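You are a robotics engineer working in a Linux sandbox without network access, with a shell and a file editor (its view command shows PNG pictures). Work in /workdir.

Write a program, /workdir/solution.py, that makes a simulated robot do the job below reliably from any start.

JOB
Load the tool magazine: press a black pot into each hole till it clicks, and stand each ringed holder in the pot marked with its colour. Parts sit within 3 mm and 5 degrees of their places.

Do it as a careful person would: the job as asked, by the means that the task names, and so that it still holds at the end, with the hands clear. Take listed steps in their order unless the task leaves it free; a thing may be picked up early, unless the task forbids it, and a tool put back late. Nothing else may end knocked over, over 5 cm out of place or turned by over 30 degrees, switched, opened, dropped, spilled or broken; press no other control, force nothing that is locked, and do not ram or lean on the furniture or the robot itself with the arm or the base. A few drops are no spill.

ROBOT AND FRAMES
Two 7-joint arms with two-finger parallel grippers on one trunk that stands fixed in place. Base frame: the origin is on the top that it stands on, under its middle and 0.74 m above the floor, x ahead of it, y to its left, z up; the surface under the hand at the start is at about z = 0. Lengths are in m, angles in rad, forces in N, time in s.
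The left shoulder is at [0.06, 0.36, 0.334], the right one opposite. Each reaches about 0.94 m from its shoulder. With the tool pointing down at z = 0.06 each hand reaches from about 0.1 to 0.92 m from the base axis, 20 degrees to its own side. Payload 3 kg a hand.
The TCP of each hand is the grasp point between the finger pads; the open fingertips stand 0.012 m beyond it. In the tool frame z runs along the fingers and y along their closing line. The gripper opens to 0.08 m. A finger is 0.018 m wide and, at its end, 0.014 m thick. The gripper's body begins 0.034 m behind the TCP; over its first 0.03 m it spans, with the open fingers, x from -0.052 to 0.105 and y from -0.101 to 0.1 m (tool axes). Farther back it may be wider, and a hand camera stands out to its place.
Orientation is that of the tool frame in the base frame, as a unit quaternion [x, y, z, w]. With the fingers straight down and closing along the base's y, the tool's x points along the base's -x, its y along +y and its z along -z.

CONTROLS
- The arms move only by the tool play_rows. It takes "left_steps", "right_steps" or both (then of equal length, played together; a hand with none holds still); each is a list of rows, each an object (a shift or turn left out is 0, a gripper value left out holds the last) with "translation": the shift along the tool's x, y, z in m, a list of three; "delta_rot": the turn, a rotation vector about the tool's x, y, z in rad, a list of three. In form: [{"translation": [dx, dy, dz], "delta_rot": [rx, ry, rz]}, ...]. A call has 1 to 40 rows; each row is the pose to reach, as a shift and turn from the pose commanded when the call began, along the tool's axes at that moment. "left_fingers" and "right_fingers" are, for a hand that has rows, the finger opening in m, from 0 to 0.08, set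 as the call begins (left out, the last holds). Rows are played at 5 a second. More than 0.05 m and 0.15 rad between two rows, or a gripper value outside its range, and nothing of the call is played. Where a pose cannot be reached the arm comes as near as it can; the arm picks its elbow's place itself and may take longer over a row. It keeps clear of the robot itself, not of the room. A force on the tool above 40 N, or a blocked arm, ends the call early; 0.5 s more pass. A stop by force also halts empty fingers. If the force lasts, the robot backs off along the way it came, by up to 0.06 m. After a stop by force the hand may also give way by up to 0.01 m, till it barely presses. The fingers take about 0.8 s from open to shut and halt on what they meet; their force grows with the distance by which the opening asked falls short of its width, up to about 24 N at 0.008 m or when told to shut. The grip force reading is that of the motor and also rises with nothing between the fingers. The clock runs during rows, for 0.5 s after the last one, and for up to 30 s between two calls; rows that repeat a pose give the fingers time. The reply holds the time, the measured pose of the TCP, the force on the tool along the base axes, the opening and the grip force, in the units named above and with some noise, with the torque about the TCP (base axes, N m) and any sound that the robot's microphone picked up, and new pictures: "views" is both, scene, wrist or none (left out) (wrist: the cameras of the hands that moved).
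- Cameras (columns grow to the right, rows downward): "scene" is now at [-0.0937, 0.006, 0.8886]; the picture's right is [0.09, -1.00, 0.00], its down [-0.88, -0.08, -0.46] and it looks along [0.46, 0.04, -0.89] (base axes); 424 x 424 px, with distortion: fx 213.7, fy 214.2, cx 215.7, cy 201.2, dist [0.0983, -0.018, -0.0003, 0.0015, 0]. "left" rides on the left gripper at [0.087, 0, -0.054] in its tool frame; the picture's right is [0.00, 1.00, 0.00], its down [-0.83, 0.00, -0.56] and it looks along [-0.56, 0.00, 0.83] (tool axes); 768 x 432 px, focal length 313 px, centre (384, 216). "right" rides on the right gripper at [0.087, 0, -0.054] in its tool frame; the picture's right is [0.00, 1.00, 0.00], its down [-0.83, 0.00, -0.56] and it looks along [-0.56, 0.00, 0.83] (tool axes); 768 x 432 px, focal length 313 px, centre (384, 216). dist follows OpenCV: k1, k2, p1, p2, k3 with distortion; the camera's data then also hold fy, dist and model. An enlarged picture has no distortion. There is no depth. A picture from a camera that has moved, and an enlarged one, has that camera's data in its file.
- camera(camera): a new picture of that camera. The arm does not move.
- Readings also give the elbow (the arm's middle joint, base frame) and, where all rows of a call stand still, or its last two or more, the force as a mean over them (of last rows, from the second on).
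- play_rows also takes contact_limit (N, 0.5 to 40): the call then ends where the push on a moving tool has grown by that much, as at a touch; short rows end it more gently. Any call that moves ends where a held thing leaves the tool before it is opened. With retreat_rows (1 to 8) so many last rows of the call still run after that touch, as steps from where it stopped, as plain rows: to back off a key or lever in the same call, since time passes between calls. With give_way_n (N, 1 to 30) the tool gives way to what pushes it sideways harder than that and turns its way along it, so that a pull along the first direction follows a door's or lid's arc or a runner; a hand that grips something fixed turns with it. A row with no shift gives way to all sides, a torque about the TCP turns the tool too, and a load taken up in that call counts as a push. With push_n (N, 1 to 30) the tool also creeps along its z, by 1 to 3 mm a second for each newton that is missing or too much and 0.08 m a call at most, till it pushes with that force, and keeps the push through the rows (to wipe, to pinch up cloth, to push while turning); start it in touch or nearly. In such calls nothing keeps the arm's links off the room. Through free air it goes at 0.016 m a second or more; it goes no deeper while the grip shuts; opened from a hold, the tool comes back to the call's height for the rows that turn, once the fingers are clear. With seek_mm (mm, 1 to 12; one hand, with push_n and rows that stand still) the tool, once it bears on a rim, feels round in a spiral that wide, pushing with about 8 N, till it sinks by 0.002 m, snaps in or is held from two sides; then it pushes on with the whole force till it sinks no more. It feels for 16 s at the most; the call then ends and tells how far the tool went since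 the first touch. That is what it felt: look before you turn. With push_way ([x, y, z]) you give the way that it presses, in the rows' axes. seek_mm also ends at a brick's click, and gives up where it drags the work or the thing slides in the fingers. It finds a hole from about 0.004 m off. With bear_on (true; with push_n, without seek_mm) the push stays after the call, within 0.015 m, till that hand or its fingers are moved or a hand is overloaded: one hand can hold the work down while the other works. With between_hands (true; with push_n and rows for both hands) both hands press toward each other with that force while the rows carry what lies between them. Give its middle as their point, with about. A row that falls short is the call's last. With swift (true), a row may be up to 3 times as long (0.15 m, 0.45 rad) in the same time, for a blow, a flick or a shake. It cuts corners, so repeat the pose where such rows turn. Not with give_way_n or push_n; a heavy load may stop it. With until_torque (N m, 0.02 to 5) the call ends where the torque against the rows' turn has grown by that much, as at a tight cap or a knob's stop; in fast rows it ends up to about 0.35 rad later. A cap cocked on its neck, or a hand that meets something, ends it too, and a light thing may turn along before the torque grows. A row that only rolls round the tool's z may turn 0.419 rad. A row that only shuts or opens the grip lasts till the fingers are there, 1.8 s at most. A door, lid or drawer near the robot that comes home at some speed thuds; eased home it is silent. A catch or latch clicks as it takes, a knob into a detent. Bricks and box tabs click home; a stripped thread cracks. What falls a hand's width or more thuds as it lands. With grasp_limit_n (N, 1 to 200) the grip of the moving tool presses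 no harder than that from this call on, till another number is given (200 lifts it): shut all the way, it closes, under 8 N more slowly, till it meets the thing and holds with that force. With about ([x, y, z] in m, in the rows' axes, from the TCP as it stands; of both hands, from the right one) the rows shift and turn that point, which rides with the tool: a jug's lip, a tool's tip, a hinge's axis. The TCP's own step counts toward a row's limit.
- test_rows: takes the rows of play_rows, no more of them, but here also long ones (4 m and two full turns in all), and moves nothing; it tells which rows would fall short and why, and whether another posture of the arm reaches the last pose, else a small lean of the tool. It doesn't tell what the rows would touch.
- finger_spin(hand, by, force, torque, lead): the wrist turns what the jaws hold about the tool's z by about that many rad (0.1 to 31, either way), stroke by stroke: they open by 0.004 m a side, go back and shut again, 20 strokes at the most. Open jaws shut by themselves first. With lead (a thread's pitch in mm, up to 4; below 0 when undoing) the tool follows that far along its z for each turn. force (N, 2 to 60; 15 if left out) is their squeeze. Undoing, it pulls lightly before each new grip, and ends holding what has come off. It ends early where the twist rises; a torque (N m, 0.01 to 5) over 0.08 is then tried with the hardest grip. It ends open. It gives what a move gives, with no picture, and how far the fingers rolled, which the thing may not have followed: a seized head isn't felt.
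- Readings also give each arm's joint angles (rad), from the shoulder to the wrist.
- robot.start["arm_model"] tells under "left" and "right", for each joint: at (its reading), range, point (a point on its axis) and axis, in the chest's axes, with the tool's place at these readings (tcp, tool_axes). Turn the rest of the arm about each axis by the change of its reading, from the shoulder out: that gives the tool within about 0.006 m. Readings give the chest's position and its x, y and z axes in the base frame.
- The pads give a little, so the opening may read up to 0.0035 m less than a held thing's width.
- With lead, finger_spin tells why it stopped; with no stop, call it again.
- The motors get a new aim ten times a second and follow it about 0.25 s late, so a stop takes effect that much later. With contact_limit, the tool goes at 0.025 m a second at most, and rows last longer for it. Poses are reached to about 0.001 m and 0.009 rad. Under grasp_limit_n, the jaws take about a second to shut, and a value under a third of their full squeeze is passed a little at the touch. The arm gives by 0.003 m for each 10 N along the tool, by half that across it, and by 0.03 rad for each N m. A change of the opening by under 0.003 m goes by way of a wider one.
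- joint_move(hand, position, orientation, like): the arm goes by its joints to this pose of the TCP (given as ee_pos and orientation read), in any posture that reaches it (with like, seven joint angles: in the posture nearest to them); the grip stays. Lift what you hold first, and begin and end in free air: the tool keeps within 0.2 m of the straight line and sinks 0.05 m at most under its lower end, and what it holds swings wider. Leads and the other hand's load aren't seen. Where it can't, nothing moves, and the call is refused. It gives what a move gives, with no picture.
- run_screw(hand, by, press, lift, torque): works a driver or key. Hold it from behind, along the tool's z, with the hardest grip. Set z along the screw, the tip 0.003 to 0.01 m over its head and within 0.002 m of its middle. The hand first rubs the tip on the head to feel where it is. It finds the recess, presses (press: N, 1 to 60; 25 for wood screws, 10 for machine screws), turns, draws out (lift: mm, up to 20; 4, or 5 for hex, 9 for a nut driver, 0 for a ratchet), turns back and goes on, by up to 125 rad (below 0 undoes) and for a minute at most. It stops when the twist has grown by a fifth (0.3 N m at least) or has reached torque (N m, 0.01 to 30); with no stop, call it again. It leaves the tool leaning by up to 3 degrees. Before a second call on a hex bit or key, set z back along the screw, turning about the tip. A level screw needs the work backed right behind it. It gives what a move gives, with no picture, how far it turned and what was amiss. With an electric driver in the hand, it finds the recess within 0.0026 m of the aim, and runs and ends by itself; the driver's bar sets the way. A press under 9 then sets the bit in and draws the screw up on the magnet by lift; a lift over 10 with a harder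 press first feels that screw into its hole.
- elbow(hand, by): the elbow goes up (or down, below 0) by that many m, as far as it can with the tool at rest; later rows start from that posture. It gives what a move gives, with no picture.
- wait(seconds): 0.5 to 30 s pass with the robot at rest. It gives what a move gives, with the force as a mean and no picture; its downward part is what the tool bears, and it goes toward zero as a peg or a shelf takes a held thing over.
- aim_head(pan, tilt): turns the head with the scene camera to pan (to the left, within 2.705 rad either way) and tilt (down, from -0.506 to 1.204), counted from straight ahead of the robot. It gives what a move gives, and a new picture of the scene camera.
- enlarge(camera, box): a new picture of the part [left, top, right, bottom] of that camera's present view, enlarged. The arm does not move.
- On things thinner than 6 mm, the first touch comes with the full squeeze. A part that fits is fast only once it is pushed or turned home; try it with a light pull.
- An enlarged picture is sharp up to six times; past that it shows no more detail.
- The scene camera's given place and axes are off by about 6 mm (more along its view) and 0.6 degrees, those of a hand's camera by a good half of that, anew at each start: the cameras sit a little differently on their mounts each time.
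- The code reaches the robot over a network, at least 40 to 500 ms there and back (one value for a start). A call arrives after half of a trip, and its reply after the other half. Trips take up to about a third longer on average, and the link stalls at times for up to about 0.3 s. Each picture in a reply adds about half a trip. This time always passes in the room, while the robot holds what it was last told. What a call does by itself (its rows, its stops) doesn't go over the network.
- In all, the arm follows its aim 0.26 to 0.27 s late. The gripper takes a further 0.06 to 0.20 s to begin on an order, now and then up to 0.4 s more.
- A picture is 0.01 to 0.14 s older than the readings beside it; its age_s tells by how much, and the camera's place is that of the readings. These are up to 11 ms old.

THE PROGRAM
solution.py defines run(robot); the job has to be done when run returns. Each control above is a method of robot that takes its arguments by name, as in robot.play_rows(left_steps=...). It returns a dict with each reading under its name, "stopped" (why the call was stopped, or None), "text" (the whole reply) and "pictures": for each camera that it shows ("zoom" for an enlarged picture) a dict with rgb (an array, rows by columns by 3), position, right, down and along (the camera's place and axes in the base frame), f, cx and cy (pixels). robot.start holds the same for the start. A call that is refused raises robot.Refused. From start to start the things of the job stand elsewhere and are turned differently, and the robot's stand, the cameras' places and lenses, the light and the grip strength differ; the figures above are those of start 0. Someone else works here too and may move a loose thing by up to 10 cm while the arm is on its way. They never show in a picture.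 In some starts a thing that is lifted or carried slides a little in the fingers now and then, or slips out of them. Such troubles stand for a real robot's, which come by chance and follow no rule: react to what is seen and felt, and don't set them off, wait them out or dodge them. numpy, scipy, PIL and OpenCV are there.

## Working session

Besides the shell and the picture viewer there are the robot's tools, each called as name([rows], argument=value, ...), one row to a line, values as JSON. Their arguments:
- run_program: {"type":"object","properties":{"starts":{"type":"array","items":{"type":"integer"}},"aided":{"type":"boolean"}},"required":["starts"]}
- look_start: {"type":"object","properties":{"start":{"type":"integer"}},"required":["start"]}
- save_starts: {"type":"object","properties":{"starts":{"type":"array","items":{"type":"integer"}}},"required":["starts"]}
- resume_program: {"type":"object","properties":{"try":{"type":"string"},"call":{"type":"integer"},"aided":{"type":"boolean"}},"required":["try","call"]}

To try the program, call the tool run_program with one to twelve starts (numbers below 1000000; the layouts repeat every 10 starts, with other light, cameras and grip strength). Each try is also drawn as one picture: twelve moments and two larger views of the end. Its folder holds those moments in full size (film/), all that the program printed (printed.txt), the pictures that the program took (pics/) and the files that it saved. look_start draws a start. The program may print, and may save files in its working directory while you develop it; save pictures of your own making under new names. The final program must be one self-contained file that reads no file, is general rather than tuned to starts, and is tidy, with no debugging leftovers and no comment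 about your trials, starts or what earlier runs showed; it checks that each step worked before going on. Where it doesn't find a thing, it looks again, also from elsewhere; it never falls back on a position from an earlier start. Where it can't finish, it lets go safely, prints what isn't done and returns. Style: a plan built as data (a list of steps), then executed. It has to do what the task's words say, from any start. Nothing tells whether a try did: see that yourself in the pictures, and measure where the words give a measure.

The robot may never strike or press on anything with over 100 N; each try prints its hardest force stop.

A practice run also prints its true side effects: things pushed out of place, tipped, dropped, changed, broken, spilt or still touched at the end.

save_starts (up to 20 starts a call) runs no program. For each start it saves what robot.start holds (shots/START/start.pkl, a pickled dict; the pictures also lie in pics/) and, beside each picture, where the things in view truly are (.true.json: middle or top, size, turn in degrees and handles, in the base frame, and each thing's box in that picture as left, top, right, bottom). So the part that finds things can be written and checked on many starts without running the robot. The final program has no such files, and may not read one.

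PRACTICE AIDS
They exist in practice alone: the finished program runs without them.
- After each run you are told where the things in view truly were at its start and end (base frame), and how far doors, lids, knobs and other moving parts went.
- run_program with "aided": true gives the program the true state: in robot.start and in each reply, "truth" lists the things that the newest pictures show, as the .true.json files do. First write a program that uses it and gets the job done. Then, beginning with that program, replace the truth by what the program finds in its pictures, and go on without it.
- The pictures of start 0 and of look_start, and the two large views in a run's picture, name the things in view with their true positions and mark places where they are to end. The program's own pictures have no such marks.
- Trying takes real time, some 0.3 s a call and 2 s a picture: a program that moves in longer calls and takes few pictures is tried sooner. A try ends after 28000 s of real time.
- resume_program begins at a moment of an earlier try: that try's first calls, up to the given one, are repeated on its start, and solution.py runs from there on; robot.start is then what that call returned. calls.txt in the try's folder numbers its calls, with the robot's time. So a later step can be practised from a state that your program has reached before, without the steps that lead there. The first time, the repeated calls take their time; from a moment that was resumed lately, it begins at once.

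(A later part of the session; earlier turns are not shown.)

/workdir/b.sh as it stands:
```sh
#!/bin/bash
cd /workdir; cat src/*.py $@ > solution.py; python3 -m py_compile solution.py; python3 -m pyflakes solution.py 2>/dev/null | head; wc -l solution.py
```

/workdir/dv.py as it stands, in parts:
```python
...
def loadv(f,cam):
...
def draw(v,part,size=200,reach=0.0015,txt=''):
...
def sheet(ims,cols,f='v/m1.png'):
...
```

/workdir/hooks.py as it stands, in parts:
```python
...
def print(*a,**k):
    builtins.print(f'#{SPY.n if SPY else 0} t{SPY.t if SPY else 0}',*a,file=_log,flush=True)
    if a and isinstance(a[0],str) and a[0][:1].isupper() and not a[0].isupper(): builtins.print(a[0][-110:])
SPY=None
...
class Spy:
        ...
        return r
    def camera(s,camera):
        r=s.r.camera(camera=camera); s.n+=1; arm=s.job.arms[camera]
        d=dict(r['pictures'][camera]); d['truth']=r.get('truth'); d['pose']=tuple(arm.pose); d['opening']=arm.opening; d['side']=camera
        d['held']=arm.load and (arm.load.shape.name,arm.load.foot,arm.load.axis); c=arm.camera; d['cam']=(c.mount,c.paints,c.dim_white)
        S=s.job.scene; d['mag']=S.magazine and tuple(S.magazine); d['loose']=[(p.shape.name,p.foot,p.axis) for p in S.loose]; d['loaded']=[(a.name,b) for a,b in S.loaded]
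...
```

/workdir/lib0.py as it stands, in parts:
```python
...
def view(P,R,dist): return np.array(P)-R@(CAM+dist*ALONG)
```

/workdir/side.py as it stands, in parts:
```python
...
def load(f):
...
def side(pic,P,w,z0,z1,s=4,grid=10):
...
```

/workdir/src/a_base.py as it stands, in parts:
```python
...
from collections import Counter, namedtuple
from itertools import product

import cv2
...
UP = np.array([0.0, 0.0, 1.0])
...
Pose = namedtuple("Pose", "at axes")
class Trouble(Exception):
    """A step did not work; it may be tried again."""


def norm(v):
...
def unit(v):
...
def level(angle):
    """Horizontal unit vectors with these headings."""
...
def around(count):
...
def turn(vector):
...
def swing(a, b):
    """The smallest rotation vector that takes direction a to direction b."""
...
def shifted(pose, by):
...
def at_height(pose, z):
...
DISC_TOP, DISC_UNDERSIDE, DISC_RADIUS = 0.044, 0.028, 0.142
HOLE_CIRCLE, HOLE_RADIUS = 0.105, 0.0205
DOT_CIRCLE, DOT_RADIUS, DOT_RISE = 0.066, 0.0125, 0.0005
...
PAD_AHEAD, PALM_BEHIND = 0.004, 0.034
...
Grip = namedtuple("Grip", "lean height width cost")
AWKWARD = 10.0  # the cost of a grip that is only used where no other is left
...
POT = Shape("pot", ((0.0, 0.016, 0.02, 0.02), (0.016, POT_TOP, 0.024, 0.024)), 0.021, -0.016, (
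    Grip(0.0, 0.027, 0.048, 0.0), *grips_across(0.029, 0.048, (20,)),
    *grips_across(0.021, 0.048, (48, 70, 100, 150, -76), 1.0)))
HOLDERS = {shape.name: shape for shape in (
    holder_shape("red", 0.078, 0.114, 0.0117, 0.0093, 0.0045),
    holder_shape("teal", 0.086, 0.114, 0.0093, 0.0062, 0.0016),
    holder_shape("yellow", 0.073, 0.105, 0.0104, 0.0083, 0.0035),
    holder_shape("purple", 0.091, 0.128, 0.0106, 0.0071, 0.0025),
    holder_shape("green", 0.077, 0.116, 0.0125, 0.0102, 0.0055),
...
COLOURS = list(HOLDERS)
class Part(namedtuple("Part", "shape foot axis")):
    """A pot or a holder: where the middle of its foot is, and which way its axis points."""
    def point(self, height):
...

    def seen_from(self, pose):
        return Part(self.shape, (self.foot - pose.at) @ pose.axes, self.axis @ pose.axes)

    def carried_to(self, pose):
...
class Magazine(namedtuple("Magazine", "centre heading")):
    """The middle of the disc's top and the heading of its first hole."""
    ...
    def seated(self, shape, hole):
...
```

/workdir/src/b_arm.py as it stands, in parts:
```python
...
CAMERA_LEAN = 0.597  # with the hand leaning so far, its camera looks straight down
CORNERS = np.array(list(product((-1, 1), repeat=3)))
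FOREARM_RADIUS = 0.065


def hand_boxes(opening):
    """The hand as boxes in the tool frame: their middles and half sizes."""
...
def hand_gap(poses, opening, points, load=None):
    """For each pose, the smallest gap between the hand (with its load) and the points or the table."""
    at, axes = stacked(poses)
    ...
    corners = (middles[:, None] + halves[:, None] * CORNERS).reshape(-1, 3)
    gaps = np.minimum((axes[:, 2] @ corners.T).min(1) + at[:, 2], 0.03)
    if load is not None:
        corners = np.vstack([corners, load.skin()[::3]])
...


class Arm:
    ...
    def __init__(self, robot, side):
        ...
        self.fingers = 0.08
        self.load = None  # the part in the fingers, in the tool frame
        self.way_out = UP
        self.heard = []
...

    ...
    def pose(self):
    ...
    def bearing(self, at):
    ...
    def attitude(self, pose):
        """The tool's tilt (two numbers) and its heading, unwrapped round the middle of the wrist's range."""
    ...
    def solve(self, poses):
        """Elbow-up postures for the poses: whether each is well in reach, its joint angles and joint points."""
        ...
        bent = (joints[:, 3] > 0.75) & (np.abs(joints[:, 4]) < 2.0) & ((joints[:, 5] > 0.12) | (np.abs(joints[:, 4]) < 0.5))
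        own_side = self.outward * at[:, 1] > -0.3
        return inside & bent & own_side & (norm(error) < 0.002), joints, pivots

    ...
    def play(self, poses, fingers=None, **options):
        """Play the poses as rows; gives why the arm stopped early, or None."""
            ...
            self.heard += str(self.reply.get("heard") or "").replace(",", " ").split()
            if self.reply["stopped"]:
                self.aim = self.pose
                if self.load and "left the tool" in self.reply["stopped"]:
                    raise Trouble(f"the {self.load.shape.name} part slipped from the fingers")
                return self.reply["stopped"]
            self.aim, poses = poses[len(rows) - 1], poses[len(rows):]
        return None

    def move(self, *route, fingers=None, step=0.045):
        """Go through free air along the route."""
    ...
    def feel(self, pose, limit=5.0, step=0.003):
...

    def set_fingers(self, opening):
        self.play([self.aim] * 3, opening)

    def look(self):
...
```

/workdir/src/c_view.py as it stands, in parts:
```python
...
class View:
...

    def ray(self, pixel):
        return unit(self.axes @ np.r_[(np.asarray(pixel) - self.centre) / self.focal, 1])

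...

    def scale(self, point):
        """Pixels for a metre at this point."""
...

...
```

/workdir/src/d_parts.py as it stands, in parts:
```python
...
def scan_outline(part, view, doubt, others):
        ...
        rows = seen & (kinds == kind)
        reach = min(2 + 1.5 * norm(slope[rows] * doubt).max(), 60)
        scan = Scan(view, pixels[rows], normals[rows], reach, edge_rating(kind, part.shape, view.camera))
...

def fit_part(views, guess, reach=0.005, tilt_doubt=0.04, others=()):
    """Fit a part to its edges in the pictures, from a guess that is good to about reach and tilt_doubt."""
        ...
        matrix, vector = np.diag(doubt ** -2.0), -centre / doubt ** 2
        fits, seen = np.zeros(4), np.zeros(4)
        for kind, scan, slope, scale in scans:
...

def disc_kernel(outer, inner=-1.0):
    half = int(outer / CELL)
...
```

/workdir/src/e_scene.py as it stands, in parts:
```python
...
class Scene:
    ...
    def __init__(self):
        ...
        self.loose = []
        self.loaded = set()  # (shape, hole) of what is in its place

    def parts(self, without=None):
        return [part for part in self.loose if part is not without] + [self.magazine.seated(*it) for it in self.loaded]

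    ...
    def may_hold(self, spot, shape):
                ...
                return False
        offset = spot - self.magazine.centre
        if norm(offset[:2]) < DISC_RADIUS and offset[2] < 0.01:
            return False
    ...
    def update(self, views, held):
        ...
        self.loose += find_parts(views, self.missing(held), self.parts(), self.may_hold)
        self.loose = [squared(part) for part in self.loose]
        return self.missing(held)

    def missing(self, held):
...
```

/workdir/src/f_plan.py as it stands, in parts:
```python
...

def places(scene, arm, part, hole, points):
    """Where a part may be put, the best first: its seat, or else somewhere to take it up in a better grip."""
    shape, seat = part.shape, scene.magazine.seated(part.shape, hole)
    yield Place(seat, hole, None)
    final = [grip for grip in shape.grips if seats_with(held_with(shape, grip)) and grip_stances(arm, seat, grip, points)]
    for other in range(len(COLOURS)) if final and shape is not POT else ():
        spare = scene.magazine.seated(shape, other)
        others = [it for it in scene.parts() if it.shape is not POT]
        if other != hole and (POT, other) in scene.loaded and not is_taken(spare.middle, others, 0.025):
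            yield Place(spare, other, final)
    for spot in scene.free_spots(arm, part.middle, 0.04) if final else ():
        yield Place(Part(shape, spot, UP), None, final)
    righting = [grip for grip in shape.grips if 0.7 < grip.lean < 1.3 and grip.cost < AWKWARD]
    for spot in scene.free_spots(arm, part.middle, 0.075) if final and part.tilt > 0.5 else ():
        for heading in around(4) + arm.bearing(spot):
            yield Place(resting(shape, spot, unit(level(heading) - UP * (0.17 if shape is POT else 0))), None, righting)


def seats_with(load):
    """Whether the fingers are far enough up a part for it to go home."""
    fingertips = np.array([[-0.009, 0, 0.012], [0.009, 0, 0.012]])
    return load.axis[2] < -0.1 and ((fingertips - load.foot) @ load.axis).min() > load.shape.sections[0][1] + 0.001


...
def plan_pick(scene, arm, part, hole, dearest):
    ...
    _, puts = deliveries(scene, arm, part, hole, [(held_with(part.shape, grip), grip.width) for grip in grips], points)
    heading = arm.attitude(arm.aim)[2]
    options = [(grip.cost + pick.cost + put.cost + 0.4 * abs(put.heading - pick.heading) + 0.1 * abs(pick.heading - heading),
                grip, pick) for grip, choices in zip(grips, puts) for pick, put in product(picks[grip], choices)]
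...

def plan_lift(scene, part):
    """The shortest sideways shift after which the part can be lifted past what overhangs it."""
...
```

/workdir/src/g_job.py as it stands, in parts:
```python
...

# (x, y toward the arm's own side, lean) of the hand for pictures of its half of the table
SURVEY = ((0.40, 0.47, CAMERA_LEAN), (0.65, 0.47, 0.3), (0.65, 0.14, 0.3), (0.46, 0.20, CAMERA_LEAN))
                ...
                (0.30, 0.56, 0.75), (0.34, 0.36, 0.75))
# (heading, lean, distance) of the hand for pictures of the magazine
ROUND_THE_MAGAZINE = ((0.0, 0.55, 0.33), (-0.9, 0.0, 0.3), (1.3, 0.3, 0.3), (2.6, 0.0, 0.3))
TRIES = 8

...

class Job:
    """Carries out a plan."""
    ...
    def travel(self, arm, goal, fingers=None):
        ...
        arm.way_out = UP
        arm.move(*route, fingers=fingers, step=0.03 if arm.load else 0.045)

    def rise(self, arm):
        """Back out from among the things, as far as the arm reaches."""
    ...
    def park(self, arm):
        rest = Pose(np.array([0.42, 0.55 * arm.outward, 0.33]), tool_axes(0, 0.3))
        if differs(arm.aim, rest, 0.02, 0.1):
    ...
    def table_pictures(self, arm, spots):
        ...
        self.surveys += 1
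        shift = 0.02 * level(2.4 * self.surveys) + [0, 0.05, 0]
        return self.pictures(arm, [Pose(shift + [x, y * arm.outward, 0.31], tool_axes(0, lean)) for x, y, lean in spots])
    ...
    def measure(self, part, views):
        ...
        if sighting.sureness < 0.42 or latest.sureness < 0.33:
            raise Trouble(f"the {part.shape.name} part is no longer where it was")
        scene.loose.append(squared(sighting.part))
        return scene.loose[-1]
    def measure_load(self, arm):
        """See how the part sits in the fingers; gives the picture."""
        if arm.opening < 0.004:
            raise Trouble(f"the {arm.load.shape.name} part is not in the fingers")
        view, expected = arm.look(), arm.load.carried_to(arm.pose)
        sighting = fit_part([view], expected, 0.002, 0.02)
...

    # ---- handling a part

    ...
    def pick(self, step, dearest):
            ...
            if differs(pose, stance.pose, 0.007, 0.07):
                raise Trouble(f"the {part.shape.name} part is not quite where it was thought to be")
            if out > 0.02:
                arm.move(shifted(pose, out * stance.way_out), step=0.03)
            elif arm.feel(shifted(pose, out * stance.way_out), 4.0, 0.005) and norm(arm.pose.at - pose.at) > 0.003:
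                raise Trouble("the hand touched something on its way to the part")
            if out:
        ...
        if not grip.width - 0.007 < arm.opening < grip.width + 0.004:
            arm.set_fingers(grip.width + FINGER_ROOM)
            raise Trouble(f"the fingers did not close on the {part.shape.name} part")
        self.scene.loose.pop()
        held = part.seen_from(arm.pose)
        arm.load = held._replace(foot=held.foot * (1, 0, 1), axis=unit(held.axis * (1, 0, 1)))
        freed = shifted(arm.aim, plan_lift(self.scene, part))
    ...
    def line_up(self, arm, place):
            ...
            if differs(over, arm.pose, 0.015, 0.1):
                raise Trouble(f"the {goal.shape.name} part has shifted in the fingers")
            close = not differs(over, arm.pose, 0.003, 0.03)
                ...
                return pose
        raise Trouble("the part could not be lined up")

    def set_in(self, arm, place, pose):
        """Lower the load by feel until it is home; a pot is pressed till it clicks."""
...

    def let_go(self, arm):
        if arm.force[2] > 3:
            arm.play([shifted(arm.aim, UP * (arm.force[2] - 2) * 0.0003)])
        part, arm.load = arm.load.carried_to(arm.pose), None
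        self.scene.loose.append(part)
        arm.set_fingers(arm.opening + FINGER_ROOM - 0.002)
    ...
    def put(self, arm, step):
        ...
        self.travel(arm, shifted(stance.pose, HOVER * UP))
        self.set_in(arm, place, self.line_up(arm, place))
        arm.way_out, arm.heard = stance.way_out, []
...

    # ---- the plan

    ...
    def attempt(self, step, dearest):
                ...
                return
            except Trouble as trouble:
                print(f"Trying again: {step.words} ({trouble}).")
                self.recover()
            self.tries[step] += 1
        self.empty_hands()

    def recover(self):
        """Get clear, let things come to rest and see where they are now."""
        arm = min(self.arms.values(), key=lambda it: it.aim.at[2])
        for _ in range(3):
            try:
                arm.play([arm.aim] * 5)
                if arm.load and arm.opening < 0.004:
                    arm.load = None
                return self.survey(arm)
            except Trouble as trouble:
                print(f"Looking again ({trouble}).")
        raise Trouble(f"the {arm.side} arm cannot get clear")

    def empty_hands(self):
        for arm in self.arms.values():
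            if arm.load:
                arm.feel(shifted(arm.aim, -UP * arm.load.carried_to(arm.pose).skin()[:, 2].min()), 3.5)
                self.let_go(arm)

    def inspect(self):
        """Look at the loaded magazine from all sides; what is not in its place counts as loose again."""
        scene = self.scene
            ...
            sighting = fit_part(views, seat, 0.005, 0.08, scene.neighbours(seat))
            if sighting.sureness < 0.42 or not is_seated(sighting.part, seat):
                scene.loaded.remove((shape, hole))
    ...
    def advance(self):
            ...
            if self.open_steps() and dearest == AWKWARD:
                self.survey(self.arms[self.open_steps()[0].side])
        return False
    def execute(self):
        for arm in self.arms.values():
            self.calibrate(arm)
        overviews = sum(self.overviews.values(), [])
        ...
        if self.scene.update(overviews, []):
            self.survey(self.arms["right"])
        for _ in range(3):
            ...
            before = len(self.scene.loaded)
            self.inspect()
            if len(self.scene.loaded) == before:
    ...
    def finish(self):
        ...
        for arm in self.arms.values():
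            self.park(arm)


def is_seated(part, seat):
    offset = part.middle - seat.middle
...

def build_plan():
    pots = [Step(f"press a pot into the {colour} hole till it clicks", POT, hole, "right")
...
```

View /workdir/v/m1.png

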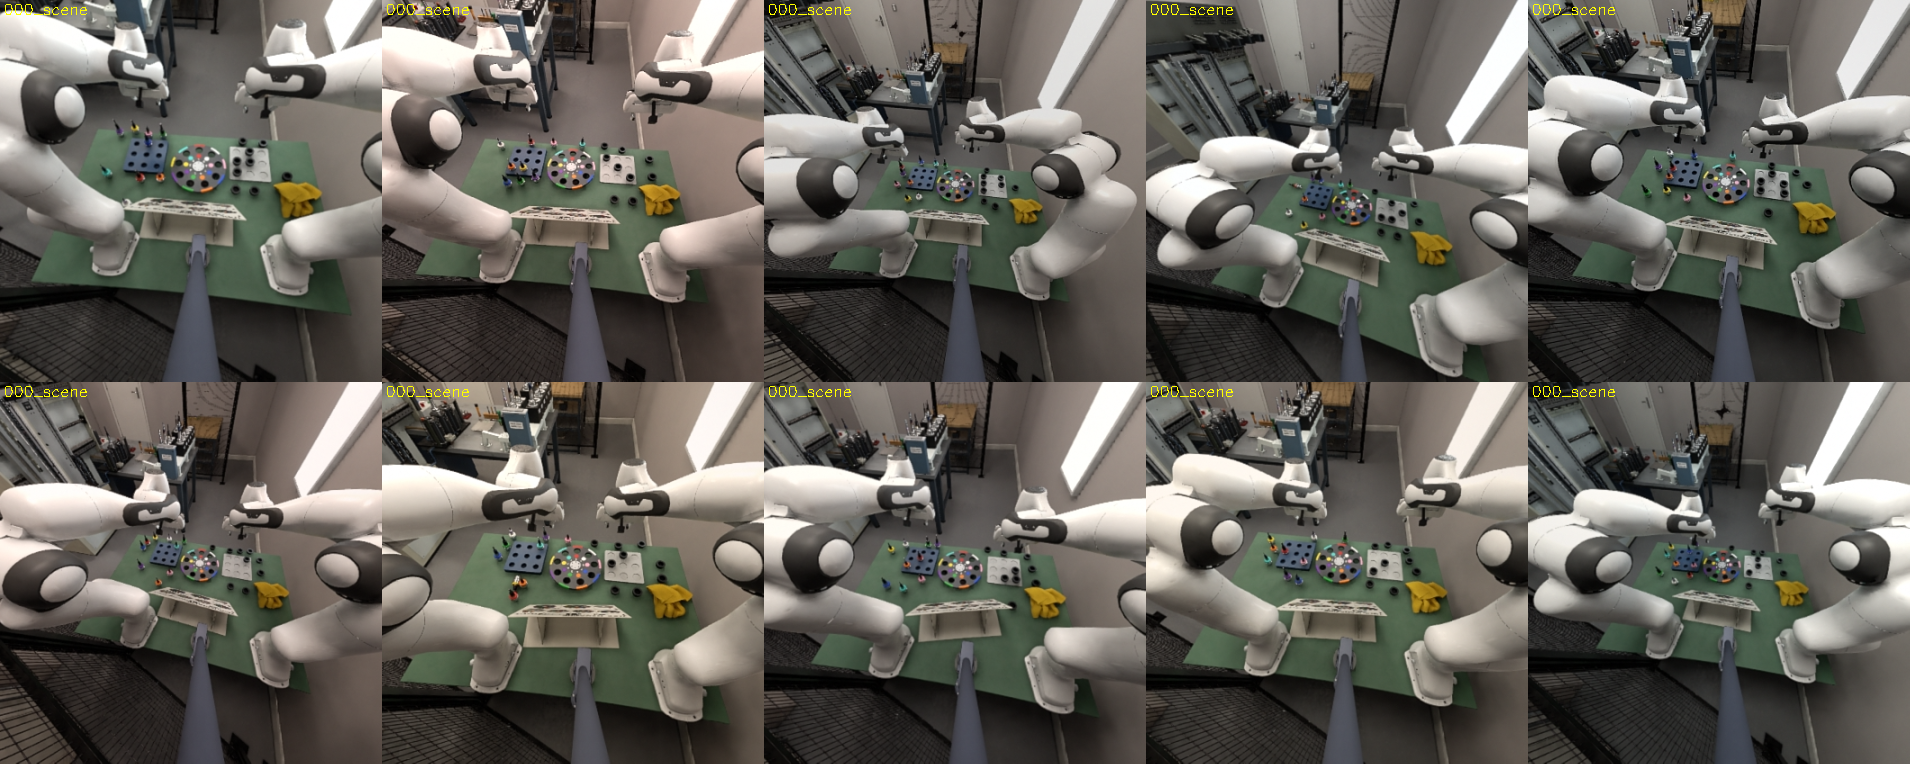

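```bash
cd /workdir; python3 - <<'E'
import re
p='src/d_parts.py'; s=open(p).read()
a=s.index('def fit_part('); b=s.index('def disc_kernel')
s=s[:a]+'''def fit_part(views, guess, reach=0.005, tilt_doubt=0.04, others=(), play=np.zeros((1, 5))):
    """Fit a part to its edges in the pictures.

    The guess is good to about reach and tilt_doubt; play holds rows of further nudges that it may have had.
    """
    views = [view for view in views
             if norm(view.at - guess.middle) < 0.6 and view.shows(guess.middle + 0.012 * CORNERS).any()]
    spread = np.diag(np.r_[np.broadcast_to(reach, 3), tilt_doubt, tilt_doubt] ** 2) + play.T @ play
    doubt, firmness = np.linalg.cholesky(spread), np.linalg.inv(spread)
    scans = [scan for view in views for scan in scan_outline(guess, view, doubt, others)]
    if not scans:
        return Sighting(guess, 0.0, 0)
    random, best = np.random.default_rng(0), np.zeros((1, 5))
    for share in (0.8, 0.4, 0.2, 0.1):
        states = best[np.arange(500) % len(best)] + share * random.normal(size=(500, 5)) @ doubt.T
        slack = share * (0.25 * doubt[:3].max() + 0.008 * np.abs(doubt[3:]).max())
        score = sum(EDGE_WEIGHTS[kind] * scan.support(states @ slope.T, 0.5 + slack * scale).sum(1)
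                    for kind, scan, slope, scale in scans)
        best = states[np.argsort((states @ firmness * states).sum(1) - score)[:12]]
    part, centre = nudged(guess, best[0]), best[0]
    scans = [scan for view in views for scan in scan_outline(part, view, doubt / 4, others)]
    state = np.zeros(5)
    for _ in range(6):
        matrix, vector = firmness, -firmness @ centre
'''+s[s.index("        fits, seen = np.zeros(4), np.zeros(4)"):]
open(p,'w').write(s)
open('dv.py','a').write('''
def hv(f):
    d=pickle.load(open(f[:-4]+'.pkl','rb')); c=Camera(); c.mount,c.paints,c.dim_white=d['cam']; v=loadv(f,c); v.pose=Pose(*d['pose'])
    v.held=d['held'] and Part(SH(d['held'][0]),*d['held'][1:]); v.loose=[Part(SH(a),b,c) for a,b,c in d['loose']]; v.mag=d['mag'] and Magazine(*d['mag']); return v
def SH(n): return POT if n=='pot' else HOLDERS[n]
def terr(v,part):
    T=[t for t in v.d['truth'] or [] if part.shape.name in t['name'].replace('-',' ').split()]
    if not T: return None,None
    t=min(T,key=lambda t:norm(part.point(t['size'][2]/2)-t['centre'])); e=part.point(t['size'][2]/2)-t['centre']
    return (e,t['tilt']) if norm(e)<0.03 else (None,None)
''')
E
cat > t6.py <<'E'
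from dv import *
ims=[]
for n in (349,351,281,448,464,509,332,296):
    v=hv(f'runs/010_start2/{n:04d}.png'); e=v.held.carried_to(v.pose)
    s=fit_part([v],e,(0.0015,0.0015,0.004),0.02)
    print(n,s.sureness,terr(v,s.part),np.degrees(s.part.tilt))
    ims.append(draw(v,s.part,380,txt=f'{n} {s.sureness:.2f}'))
sheet(ims,4)
E
python3 t6.py
```

```text
Traceback (most recent call last):
  File "/workdir/t6.py", line 5, in <module>
    s=fit_part([v],e,(0.0015,0.0015,0.004),0.02)
  File "<string>", line 786, in fit_part
  File "<string>", line 772, in scan_outline
ValueError: operands could not be broadcast together with shapes (16,5) (5,5) 
```

View /workdir/v/m1.png

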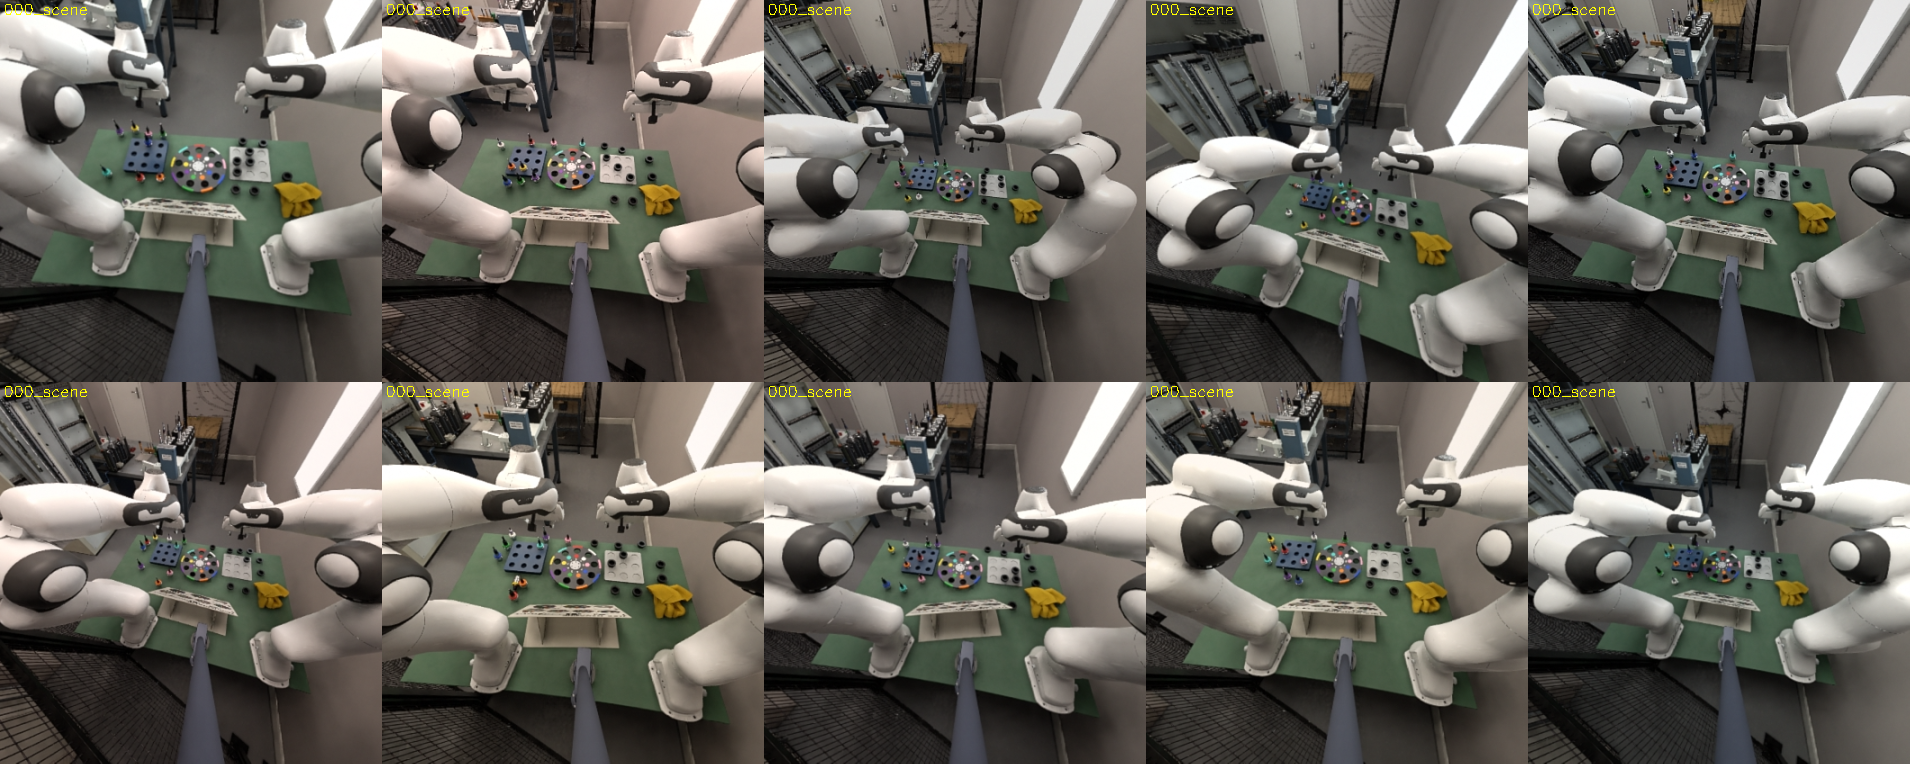

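```bash
cd /workdir; sed -i 's/norm(slope\[rows\] \* doubt)/norm(slope[rows] @ doubt)/' src/d_parts.py; python3 t6.py
```

```text
349 0.6036889724619414 (array([-0.00010821, -0.00174299, -0.00021734]), 1) 0.3601520292115298
351 0.6734375 (array([-0.00105025,  0.00002368,  0.00073151]), 13) 0.32047882860498406
281 0.667763157894737 (array([-0.00042907, -0.00158389,  0.00398328]), 1) 0.39772528093793785
448 0.6530375411661284 (array([-0.00015378, -0.00180688,  0.00300406]), 0) 0.6026966005988611
464 0.6394033738851855 (array([-0.00250348, -0.0015861 ,  0.00482119]), 3) 0.9454650183524264
509 0.3014423607810726 (array([-0.00084962,  0.00000976,  0.00039445]), 90) 90.75290019642652
332 0.6606243705941591 (array([-0.00029322, -0.00118615, -0.00042461]), 1) 0.5523700061833077
296 0.6137071651090343 (array([ 0.000503  , -0.00222291,  0.0105857 ]), 1) 0.37731985434224335
```

View /workdir/v/m1.png

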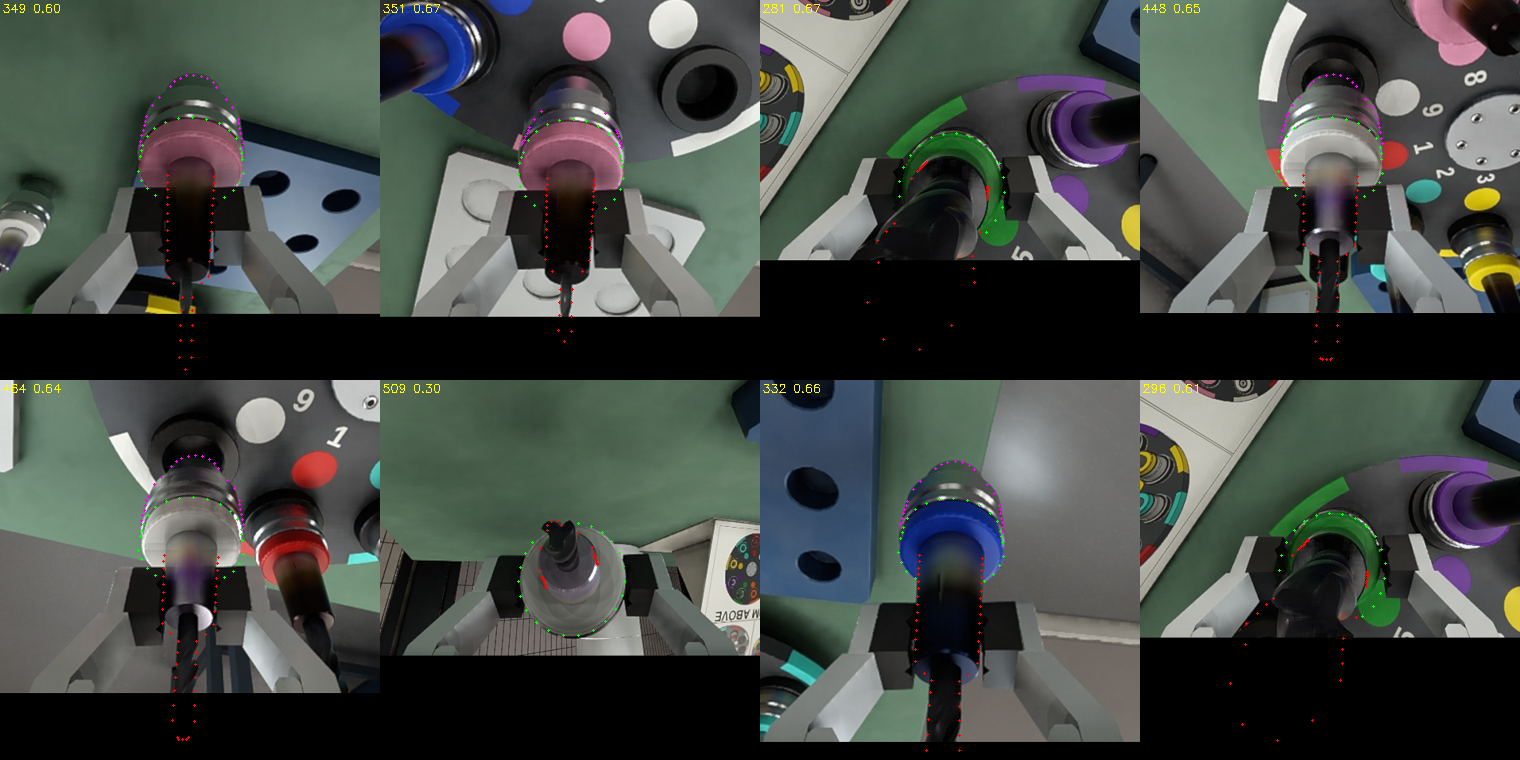

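```bash
cd /workdir; cat > ed.py <<'E'
def sub(p,a,b,n=1):
    p='/workdir/src/'+p if not p.startswith('/') else p
    s=open(p).read(); assert s.count(a)>=1,(p,a); assert n!=1 or s.count(a)==1,('many',a); open(p,'w').write(s.replace(a,b))
def span(p,a,z,b):
    p='/workdir/src/'+p if not p.startswith('/') else p
    s=open(p).read(); i=s.index(a); j=s.index(z,i+1) if z else len(s); open(p,'w').write(s[:i]+b+s[j:])
E
python3 - <<'E'
from ed import *
sub('a_base.py','''    """A step did not work; it may be tried again."""
''','''    """A step did not work; it may be tried again after a new look at the table."""


class Snag(Trouble):
    """A step did not work, but nothing is out of place; it may be tried again at once."""


class Blocked(Trouble):
    """A step cannot be begun as things are; it may be possible after another."""
''')
sub('a_base.py','HOLE_CIRCLE, HOLE_RADIUS = 0.105, 0.0205','HOLE_CIRCLE = 0.105')
sub('a_base.py','Grip(0.0, 0.027, 0.048, 0.0)','Grip(0.0, 0.026, 0.048, 0.0)')
sub('b_arm.py','FOREARM_RADIUS = 0.065\n','''FOREARM_RADIUS = 0.065
MIDLINE = 0.05  # the y that parts the arms' halves of the table
RIGHT_LIMIT = -0.60  # the arms stay left of this y, as a wall runs along the table's right side
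''')
sub('b_arm.py','''between the hand (with its load) and the points or the table."""''','''between the hand (with its load) and the points, table or wall."""''')
sub('b_arm.py','''    gaps = np.minimum((axes[:, 2] @ corners.T).min(1) + at[:, 2], 0.03)
''','''    gaps = ((axes[:, 1:] @ corners.T).min(2) + at[:, 1:] - (RIGHT_LIMIT, 0.0)).min(1, initial=0.03)
''')
sub('b_arm.py','own_side = self.outward * at[:, 1] > -0.3','''own_side = (self.outward * (at[:, 1] - MIDLINE) > -0.24) & (pivots[:, 5, 1] > RIGHT_LIMIT + 0.08)''')
sub('b_arm.py','''        self.load = None  # the part in the fingers, in the tool frame
''','''        self.load = self.gripped = None  # the part in the fingers, in the tool frame: now, and as it was gripped
        self.misses = 0  # how often this load has failed to go home
''')
sub('b_arm.py','''    def set_fingers(self, opening):''','''    def raise_elbow(self):
        """Bring the elbow back up if it has swung out to the side."""
        if norm(self.reply[self.side + "_elbow"] - self.solve([self.pose])[2][0, 3]) > 0.13:
            with suppress(self.robot.Refused):
                self.reply = self.robot.elbow(hand=self.side, by=0.15)

    def set_fingers(self, opening):''')
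sub('a_base.py','from itertools import product\n','from contextlib import suppress\nfrom itertools import product\n')
span('c_view.py','    def ray(self','    def scale(self','')
sub('d_parts.py','''def disc_kernel(''','''def fit_load(view, load, pose, swivel):
    """Fit a part in the fingers, which may have slid down, and swivelled by about so much between the pads."""
    closing, pads = pose.axes[:, 1], pose.at + PAD_AHEAD * pose.axes[:, 2]
    from_above, options = load.axis[2] < -0.9, []
    for drop, angle in product((0.0, 0.005, 0.011), (0.0, -2.5 * swivel, 2.5 * swivel)[:1 + 2 * (swivel > 0.05)]):
        axes = turn(angle * closing) @ pose.axes
        guess = load.carried_to(Pose(pads - PAD_AHEAD * axes[:, 2] - drop * UP, axes))
        tilt = (np.cross(closing, guess.axis) @ turn(swing(UP, guess.axis)))[:2]
        play = np.array([np.r_[0.003 * UP, 0, 0], np.r_[0.001 * closing, 0, 0],
                         swivel * np.r_[np.cross(closing, guess.middle - pads), tilt]])
        sighting = fit_part([view], guess, *((0.0001, 0.003) if from_above else (0.002, 0.02)), play=play)
        options.append((sighting.sureness - 3 * drop - 0.2 * abs(angle), sighting))
    return max(options, key=lambda option: option[0])[1]


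def disc_kernel(''')
sub('e_scene.py','''        self.loaded = set()  # (shape, hole) of what is in its place
''','''        self.loaded = set()  # (shape, hole) of what is in its place
        self.mirages = []  # parts that were not there at a closer look
        self.failed_grips = []  # poses in which the hand did not get hold of a part
''')
sub('e_scene.py','''        offset = spot - self.magazine.centre
''','''        if sum(part.shape is shape and norm(part.middle - spot) < 0.02 for part in self.mirages) > 2:
            return False
        offset = spot - self.magazine.centre
''')
sub('e_scene.py','''        self.loose = [squared(part) for part in self.loose]
        return self.missing(held)
''','''        self.loaded |= {(part.shape, COLOURS.index(part.shape.name)) for part in self.loose if self.is_home(part)}
        self.loose = [squared(part) for part in self.loose if not self.is_home(part)]
        return self.missing(held)

    def is_seated(self, part, hole):
        offset = part.middle - self.magazine.seated(part.shape, hole).middle
        return norm(offset[:2]) < 0.003 and abs(offset[2]) < 0.005 and part.tilt < np.radians(5)

    def is_home(self, part):
        """Whether this is a holder that stands in its own pot."""
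        return any(COLOURS[hole] == part.shape.name and self.is_seated(part, hole) for _, hole in self.loaded)
''')
span('f_plan.py','def places(','def seats_with','''def places(scene, arm, part, hole, points):
    """Where a part may be put, the best first: its seat, or else somewhere to take it up in a better grip."""
    shape, seat = part.shape, scene.magazine.seated(part.shape, hole)
    others = [it for it in scene.loose if it is not part]
    if arm.misses < 2 and not is_taken(seat.point(0.03), others, 0.02):
        yield Place(seat, hole, None)
    final = [grip for grip in shape.grips
             if seats_with(held_with(shape, grip)) and grip_stances(arm, seat, grip, points)]
    for other, colour in enumerate(COLOURS) if final and shape is not POT and arm.misses < 2 else ():
        spare = scene.magazine.seated(shape, other)
        empty = (HOLDERS[colour], other) not in scene.loaded and not is_taken(spare.middle, scene.loose, 0.025)
        if other != hole and (POT, other) in scene.loaded and empty:
            yield Place(spare, other, final)
    for spot in scene.free_spots(arm, part.middle, 0.04) if final or arm.load else ():
        yield Place(Part(shape, spot, UP), None, final or None)
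    righting = [grip for grip in shape.grips if 0.7 < grip.lean < 1.3 and grip.cost < AWKWARD]
    for spot in scene.free_spots(arm, part.middle, 0.075) if final and part.tilt > 0.5 else ():
        for heading in around(4) + arm.bearing(spot):
            lying = resting(shape, spot, unit(level(heading) - UP * (0.17 if shape is POT else 0)))
            yield Place(lying, None, righting)


''')
span('f_plan.py','''    heading = arm.attitude(arm.aim)[2]
    options = [(grip.cost''','def plan_lift','''    heading, options = arm.attitude(arm.aim)[2], []
    for grip, choices in zip(grips, puts):
        for pick in picks[grip] if choices else ():
            failures = sum(not differs(pick.pose, pose, 0.02, 0.5) for pose in scene.failed_grips)
            onward = min(put.cost + 0.4 * abs(put.heading - pick.heading) for put in choices)
            options.append((grip.cost + pick.cost + onward + 2 * failures + 0.1 * abs(pick.heading - heading), grip, pick))
    return min(options, key=lambda option: option[0])[1:] if options else None


''')
span('g_job.py','# (x, y toward','# (heading, lean','''# (x, y from the midline toward the arm's own side, lean) of the hand for pictures of its half of the table
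SURVEY = ((0.40, 0.47, CAMERA_LEAN), (0.65, 0.47, 0.3), (0.65, 0.14, 0.3), (0.46, 0.20, CAMERA_LEAN))
WIDER_SURVEY = ((0.52, 0.02, CAMERA_LEAN), (0.56, 0.32, CAMERA_LEAN), (0.54, 0.50, CAMERA_LEAN),
                (0.30, 0.50, 0.75), (0.34, 0.34, 0.75))
''')
span('g_job.py','TRIES = 8','class Job','''# where a holder is tried next if it lands on the rim of its pot
TAPS = np.vstack([0.0025 * level(3 * around(7)), 0.005 * level(5 * around(12))])
TRIES = 10

Step = namedtuple("Step", "words shape hole side")


''')
sub('g_job.py','''        arm.move(*route, fingers=fingers, step=0.03 if arm.load else 0.045)
''','''        arm.move(*route, fingers=fingers, step=0.03 if arm.load else 0.045)
        arm.raise_elbow()
''')
sub('g_job.py','0.55 * arm.outward, 0.33','MIDLINE + 0.5 * arm.outward, 0.33')
sub('g_job.py','[0, 0.05, 0]','[0, MIDLINE, 0]')
sub('g_job.py','''            raise Trouble(f"the {part.shape.name} part is no longer where it was")
''','''            scene.mirages.append(part)
            raise Trouble(f"the {part.shape.name} part is no longer where it was")
''')
span('g_job.py','        view, expected = arm.look()','    # ---- handling a part','''        view = arm.look()
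        sighting = fit_load(view, arm.gripped, arm.pose, 0.003)
        if sighting.sureness < LIKELY or arm.misses == 1:
            swivelled = fit_load(view, arm.gripped, arm.pose, 0.1)
            sighting = swivelled if swivelled.sureness > sighting.sureness + 0.15 * (arm.misses != 1) else sighting
        if sighting.sureness > 0.33:
            arm.load = sighting.part.seen_from(arm.pose)
        return view

''')
sub('g_job.py','''raise Trouble(f"the {part.shape.name} part is not quite where it was thought to be")
''','''raise Snag(f"the {part.shape.name} part is not quite where it was thought to be")
''')
sub('g_job.py','''                raise Trouble("the hand touched''','''                self.scene.failed_grips.append(pose)
                raise Trouble("the hand touched''')
sub('g_job.py','''            arm.set_fingers(grip.width + FINGER_ROOM)
''','''            arm.set_fingers(grip.width + FINGER_ROOM)
            self.scene.failed_grips.append(pose)
''')
sub('g_job.py','''        arm.load = held._replace(''','''        arm.load = arm.gripped = held._replace(''')
sub('g_job.py','raise Trouble(f"the {goal.shape.name} part has shifted','raise Snag(f"the {goal.shape.name} part has shifted')
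sub('g_job.py','raise Trouble("the part could not be lined up")','raise Snag("the part could not be lined up")')
span('g_job.py','    def set_in(','    def let_go','''    def press_in(self, arm, pose):
        """Press a pot into its hole; tells whether it clicked."""
        def clicked():
            return [sound for sound in arm.heard if sound in ("snap", "pop")][-1:] == ["snap"]

        arm.heard = []
        arm.feel(shifted(pose, -0.008 * UP), 5.0)
        if not clicked() and arm.pose.at[2] > pose.at[2] + 0.006:
            arm.play([arm.aim] * 2, push_n=10, seek_mm=4, push_way=(-UP @ arm.aim.axes).tolist())
            arm.aim = arm.pose
        if not clicked() and arm.pose.at[2] < pose.at[2] + 0.009:
            arm.feel(shifted(arm.aim, -0.008 * UP), 10.0, 0.001)
        return clicked()

    def stand_in(self, arm, pose):
        """Lower a holder into a pot, tapping about if it lands on the rim; tells whether it went in."""
        for aside in (np.zeros(3), *TAPS):
            if aside.any():
                clear = shifted(arm.aim, 0.004 * UP)
                arm.move(clear, at_height(shifted(pose, aside), clear.at[2]))
            arm.feel(shifted(pose, aside - 0.008 * UP), 3.5)
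            short = arm.pose.at[2] - pose.at[2]
            if 0.003 < short < 0.014:
                arm.feel(shifted(arm.aim, -short * UP), 7.0, 0.002)
            if short < 0.014:
                return True
        return False

    def set_down(self, arm, pose):
        """Lower a part onto the table; tells whether it met it at about the right height."""
        return arm.feel(shifted(pose, -0.012 * UP), 3.5) and arm.pose.at[2] < pose.at[2] + 0.014

''')
sub('g_job.py','''        part, arm.load = arm.load.carried_to(arm.pose), None
''','''        part, arm.load, arm.misses = arm.load.carried_to(arm.pose), None, 0
''')
span('g_job.py','        self.set_in(arm, place, self.line_up','    # ---- the plan','''        lower = self.set_down if place.hole is None else self.press_in if step.shape is POT else self.stand_in
        if not lower(arm, self.line_up(arm, place)):
            arm.misses += 1
            arm.move(shifted(arm.aim, 0.02 * UP))
            raise Snag(f"the {step.shape.name} part did not go home")
        arm.way_out, arm.heard = stance.way_out, []
        arm.load = at_level(arm.load.carried_to(arm.pose), place.part.foot[2]).seen_from(arm.pose)
        part = self.let_go(arm)
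        part = self.measure(part, [arm.look()])
        if place.hole == step.hole:
            if "pop" in arm.heard or not scene.is_seated(part, step.hole):
                raise Trouble(f"the {step.shape.name} part did not stay in its place")
            scene.loose.pop()
            scene.loaded.add((step.shape, step.hole))

'''.replace("at_level(arm.load.carried_to(arm.pose), place.part.foot[2]).seen_from(arm.pose)","arm.load.carried_to(arm.pose).at_height(place.part.foot[2]).seen_from(arm.pose)"))
sub('a_base.py','''    def seen_from(self, pose):''','''    def at_height(self, z):
        return self._replace(foot=np.r_[self.foot[:2], z])

    def seen_from(self, pose):''')
span('g_job.py','''            except Trouble as trouble:
                print(f"Trying again''','    def empty_hands','''            except Trouble as trouble:
                print(f"Trying again: {step.words} ({trouble}).")
                self.persist(self.recover, not isinstance(trouble, Snag))
            self.tries[step] += 1
        self.empty_hands()

    def persist(self, action, *arguments):
        """Do something that is harmless to repeat, until it works."""
        for _ in range(3):
            try:
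                return action(*arguments)
            except Trouble as trouble:
                print(f"Once more ({trouble}).")
        return action(*arguments)

    def recover(self, look_again):
        """Get clear and, if need be, see where things are now."""
        arm = min(self.arms.values(), key=lambda it: (not it.load, it.aim.at[2]))
        if arm.opening < 0.004:
            arm.load, arm.misses = None, 0
        if look_again:
            arm.play([arm.aim] * 5)
            self.survey(arm)
        elif not arm.load:
            self.rise(arm)

''')
sub('g_job.py','not is_seated(sighting.part, seat)','not scene.is_seated(sighting.part, hole)')
span('g_job.py','def is_seated(part, seat)','def build_plan','')
sub('g_job.py','''                self.survey(self.arms[self.open_steps()[0].side])''','''                self.persist(self.survey, self.arms[self.open_steps()[0].side])''')
sub('g_job.py','''            self.calibrate(arm)''','''            self.persist(self.calibrate, arm)''')
sub('g_job.py','''            self.survey(self.arms["right"])''','''            self.persist(self.survey, self.arms["right"])''')
sub('g_job.py','''            self.inspect()''','''            self.persist(self.inspect)''')
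sub('g_job.py','''            self.park(arm)

''','''            self.persist(self.park, arm)

''')
sub('b_arm.py','''            if self.reply["stopped"]:
                self.aim = self.pose
                if self.load and "left the tool" in self.reply["stopped"]:
                    raise Trouble(f"the {self.load.shape.name} part slipped from the fingers")
                return self.reply["stopped"]
            self.aim, poses = poses[len(rows) - 1], poses[len(rows):]
''','''            stopped = self.reply["stopped"]
            self.aim, poses = self.pose if stopped else poses[len(rows) - 1], poses[len(rows):]
            if self.load and (self.opening < 0.004 or "left the tool" in str(stopped)):
                name, self.load, self.misses = self.load.shape.name, None, 0
                raise Trouble(f"the {name} part slipped from the fingers")
            if stopped:
                return stopped
''')
sub('g_job.py','''        if arm.opening < 0.004:
            arm.load, arm.misses = None, 0
''','')
sub('g_job.py','''        if arm.opening < 0.004:
            raise Trouble(f"the {arm.load.shape.name} part is not in the fingers")
''','')
sub('/workdir/hooks.py','''and not a[0].isupper()''','''and not a[0][:3].isupper()''')
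sub('/workdir/hooks.py','''    def camera(s,camera):''','''    def elbow(s,hand,by):
        arm=s.job.arms[hand]; r=s.r.elbow(hand=hand,by=by); s.n+=1
        print('   ELBOW',arm.reply[hand+'_elbow'],r[hand+'_elbow'],'model',arm.solve([arm.pose])[2][0,3].round(3),'q',r[hand+'_joint angles'],'moved',((r[hand+'_ee_pos']-arm.pose.at)*1000).round(1),r['stopped'],round(r['time']-s.t,1))
        return r
    def camera(s,camera):''')
sub('/workdir/hooks.py',"c=arm.camera;","d['gripped']=arm.load and tuple(arm.gripped[1:]); c=arm.camera;")
E
./b.sh hooks.py; grep -n "left the tool" -r runs/010_start2/*.txt runs/00*/printed.txt | cut -c1-420 | head -4
```

```text
1681 solution.py
runs/010_start2/log.txt:226:#472 t895.0     None stopped in row 1 (left hand): the held thing left the tool;   F [0.7, -0.6, -0.5] tcp [0.3817 0.527  0.3108]
runs/008_start0/printed.txt:5:  #52 t76.0 carry None stopped in row 8 (right hand): the held thing left the tool; the commanded pose is now the measured one
```

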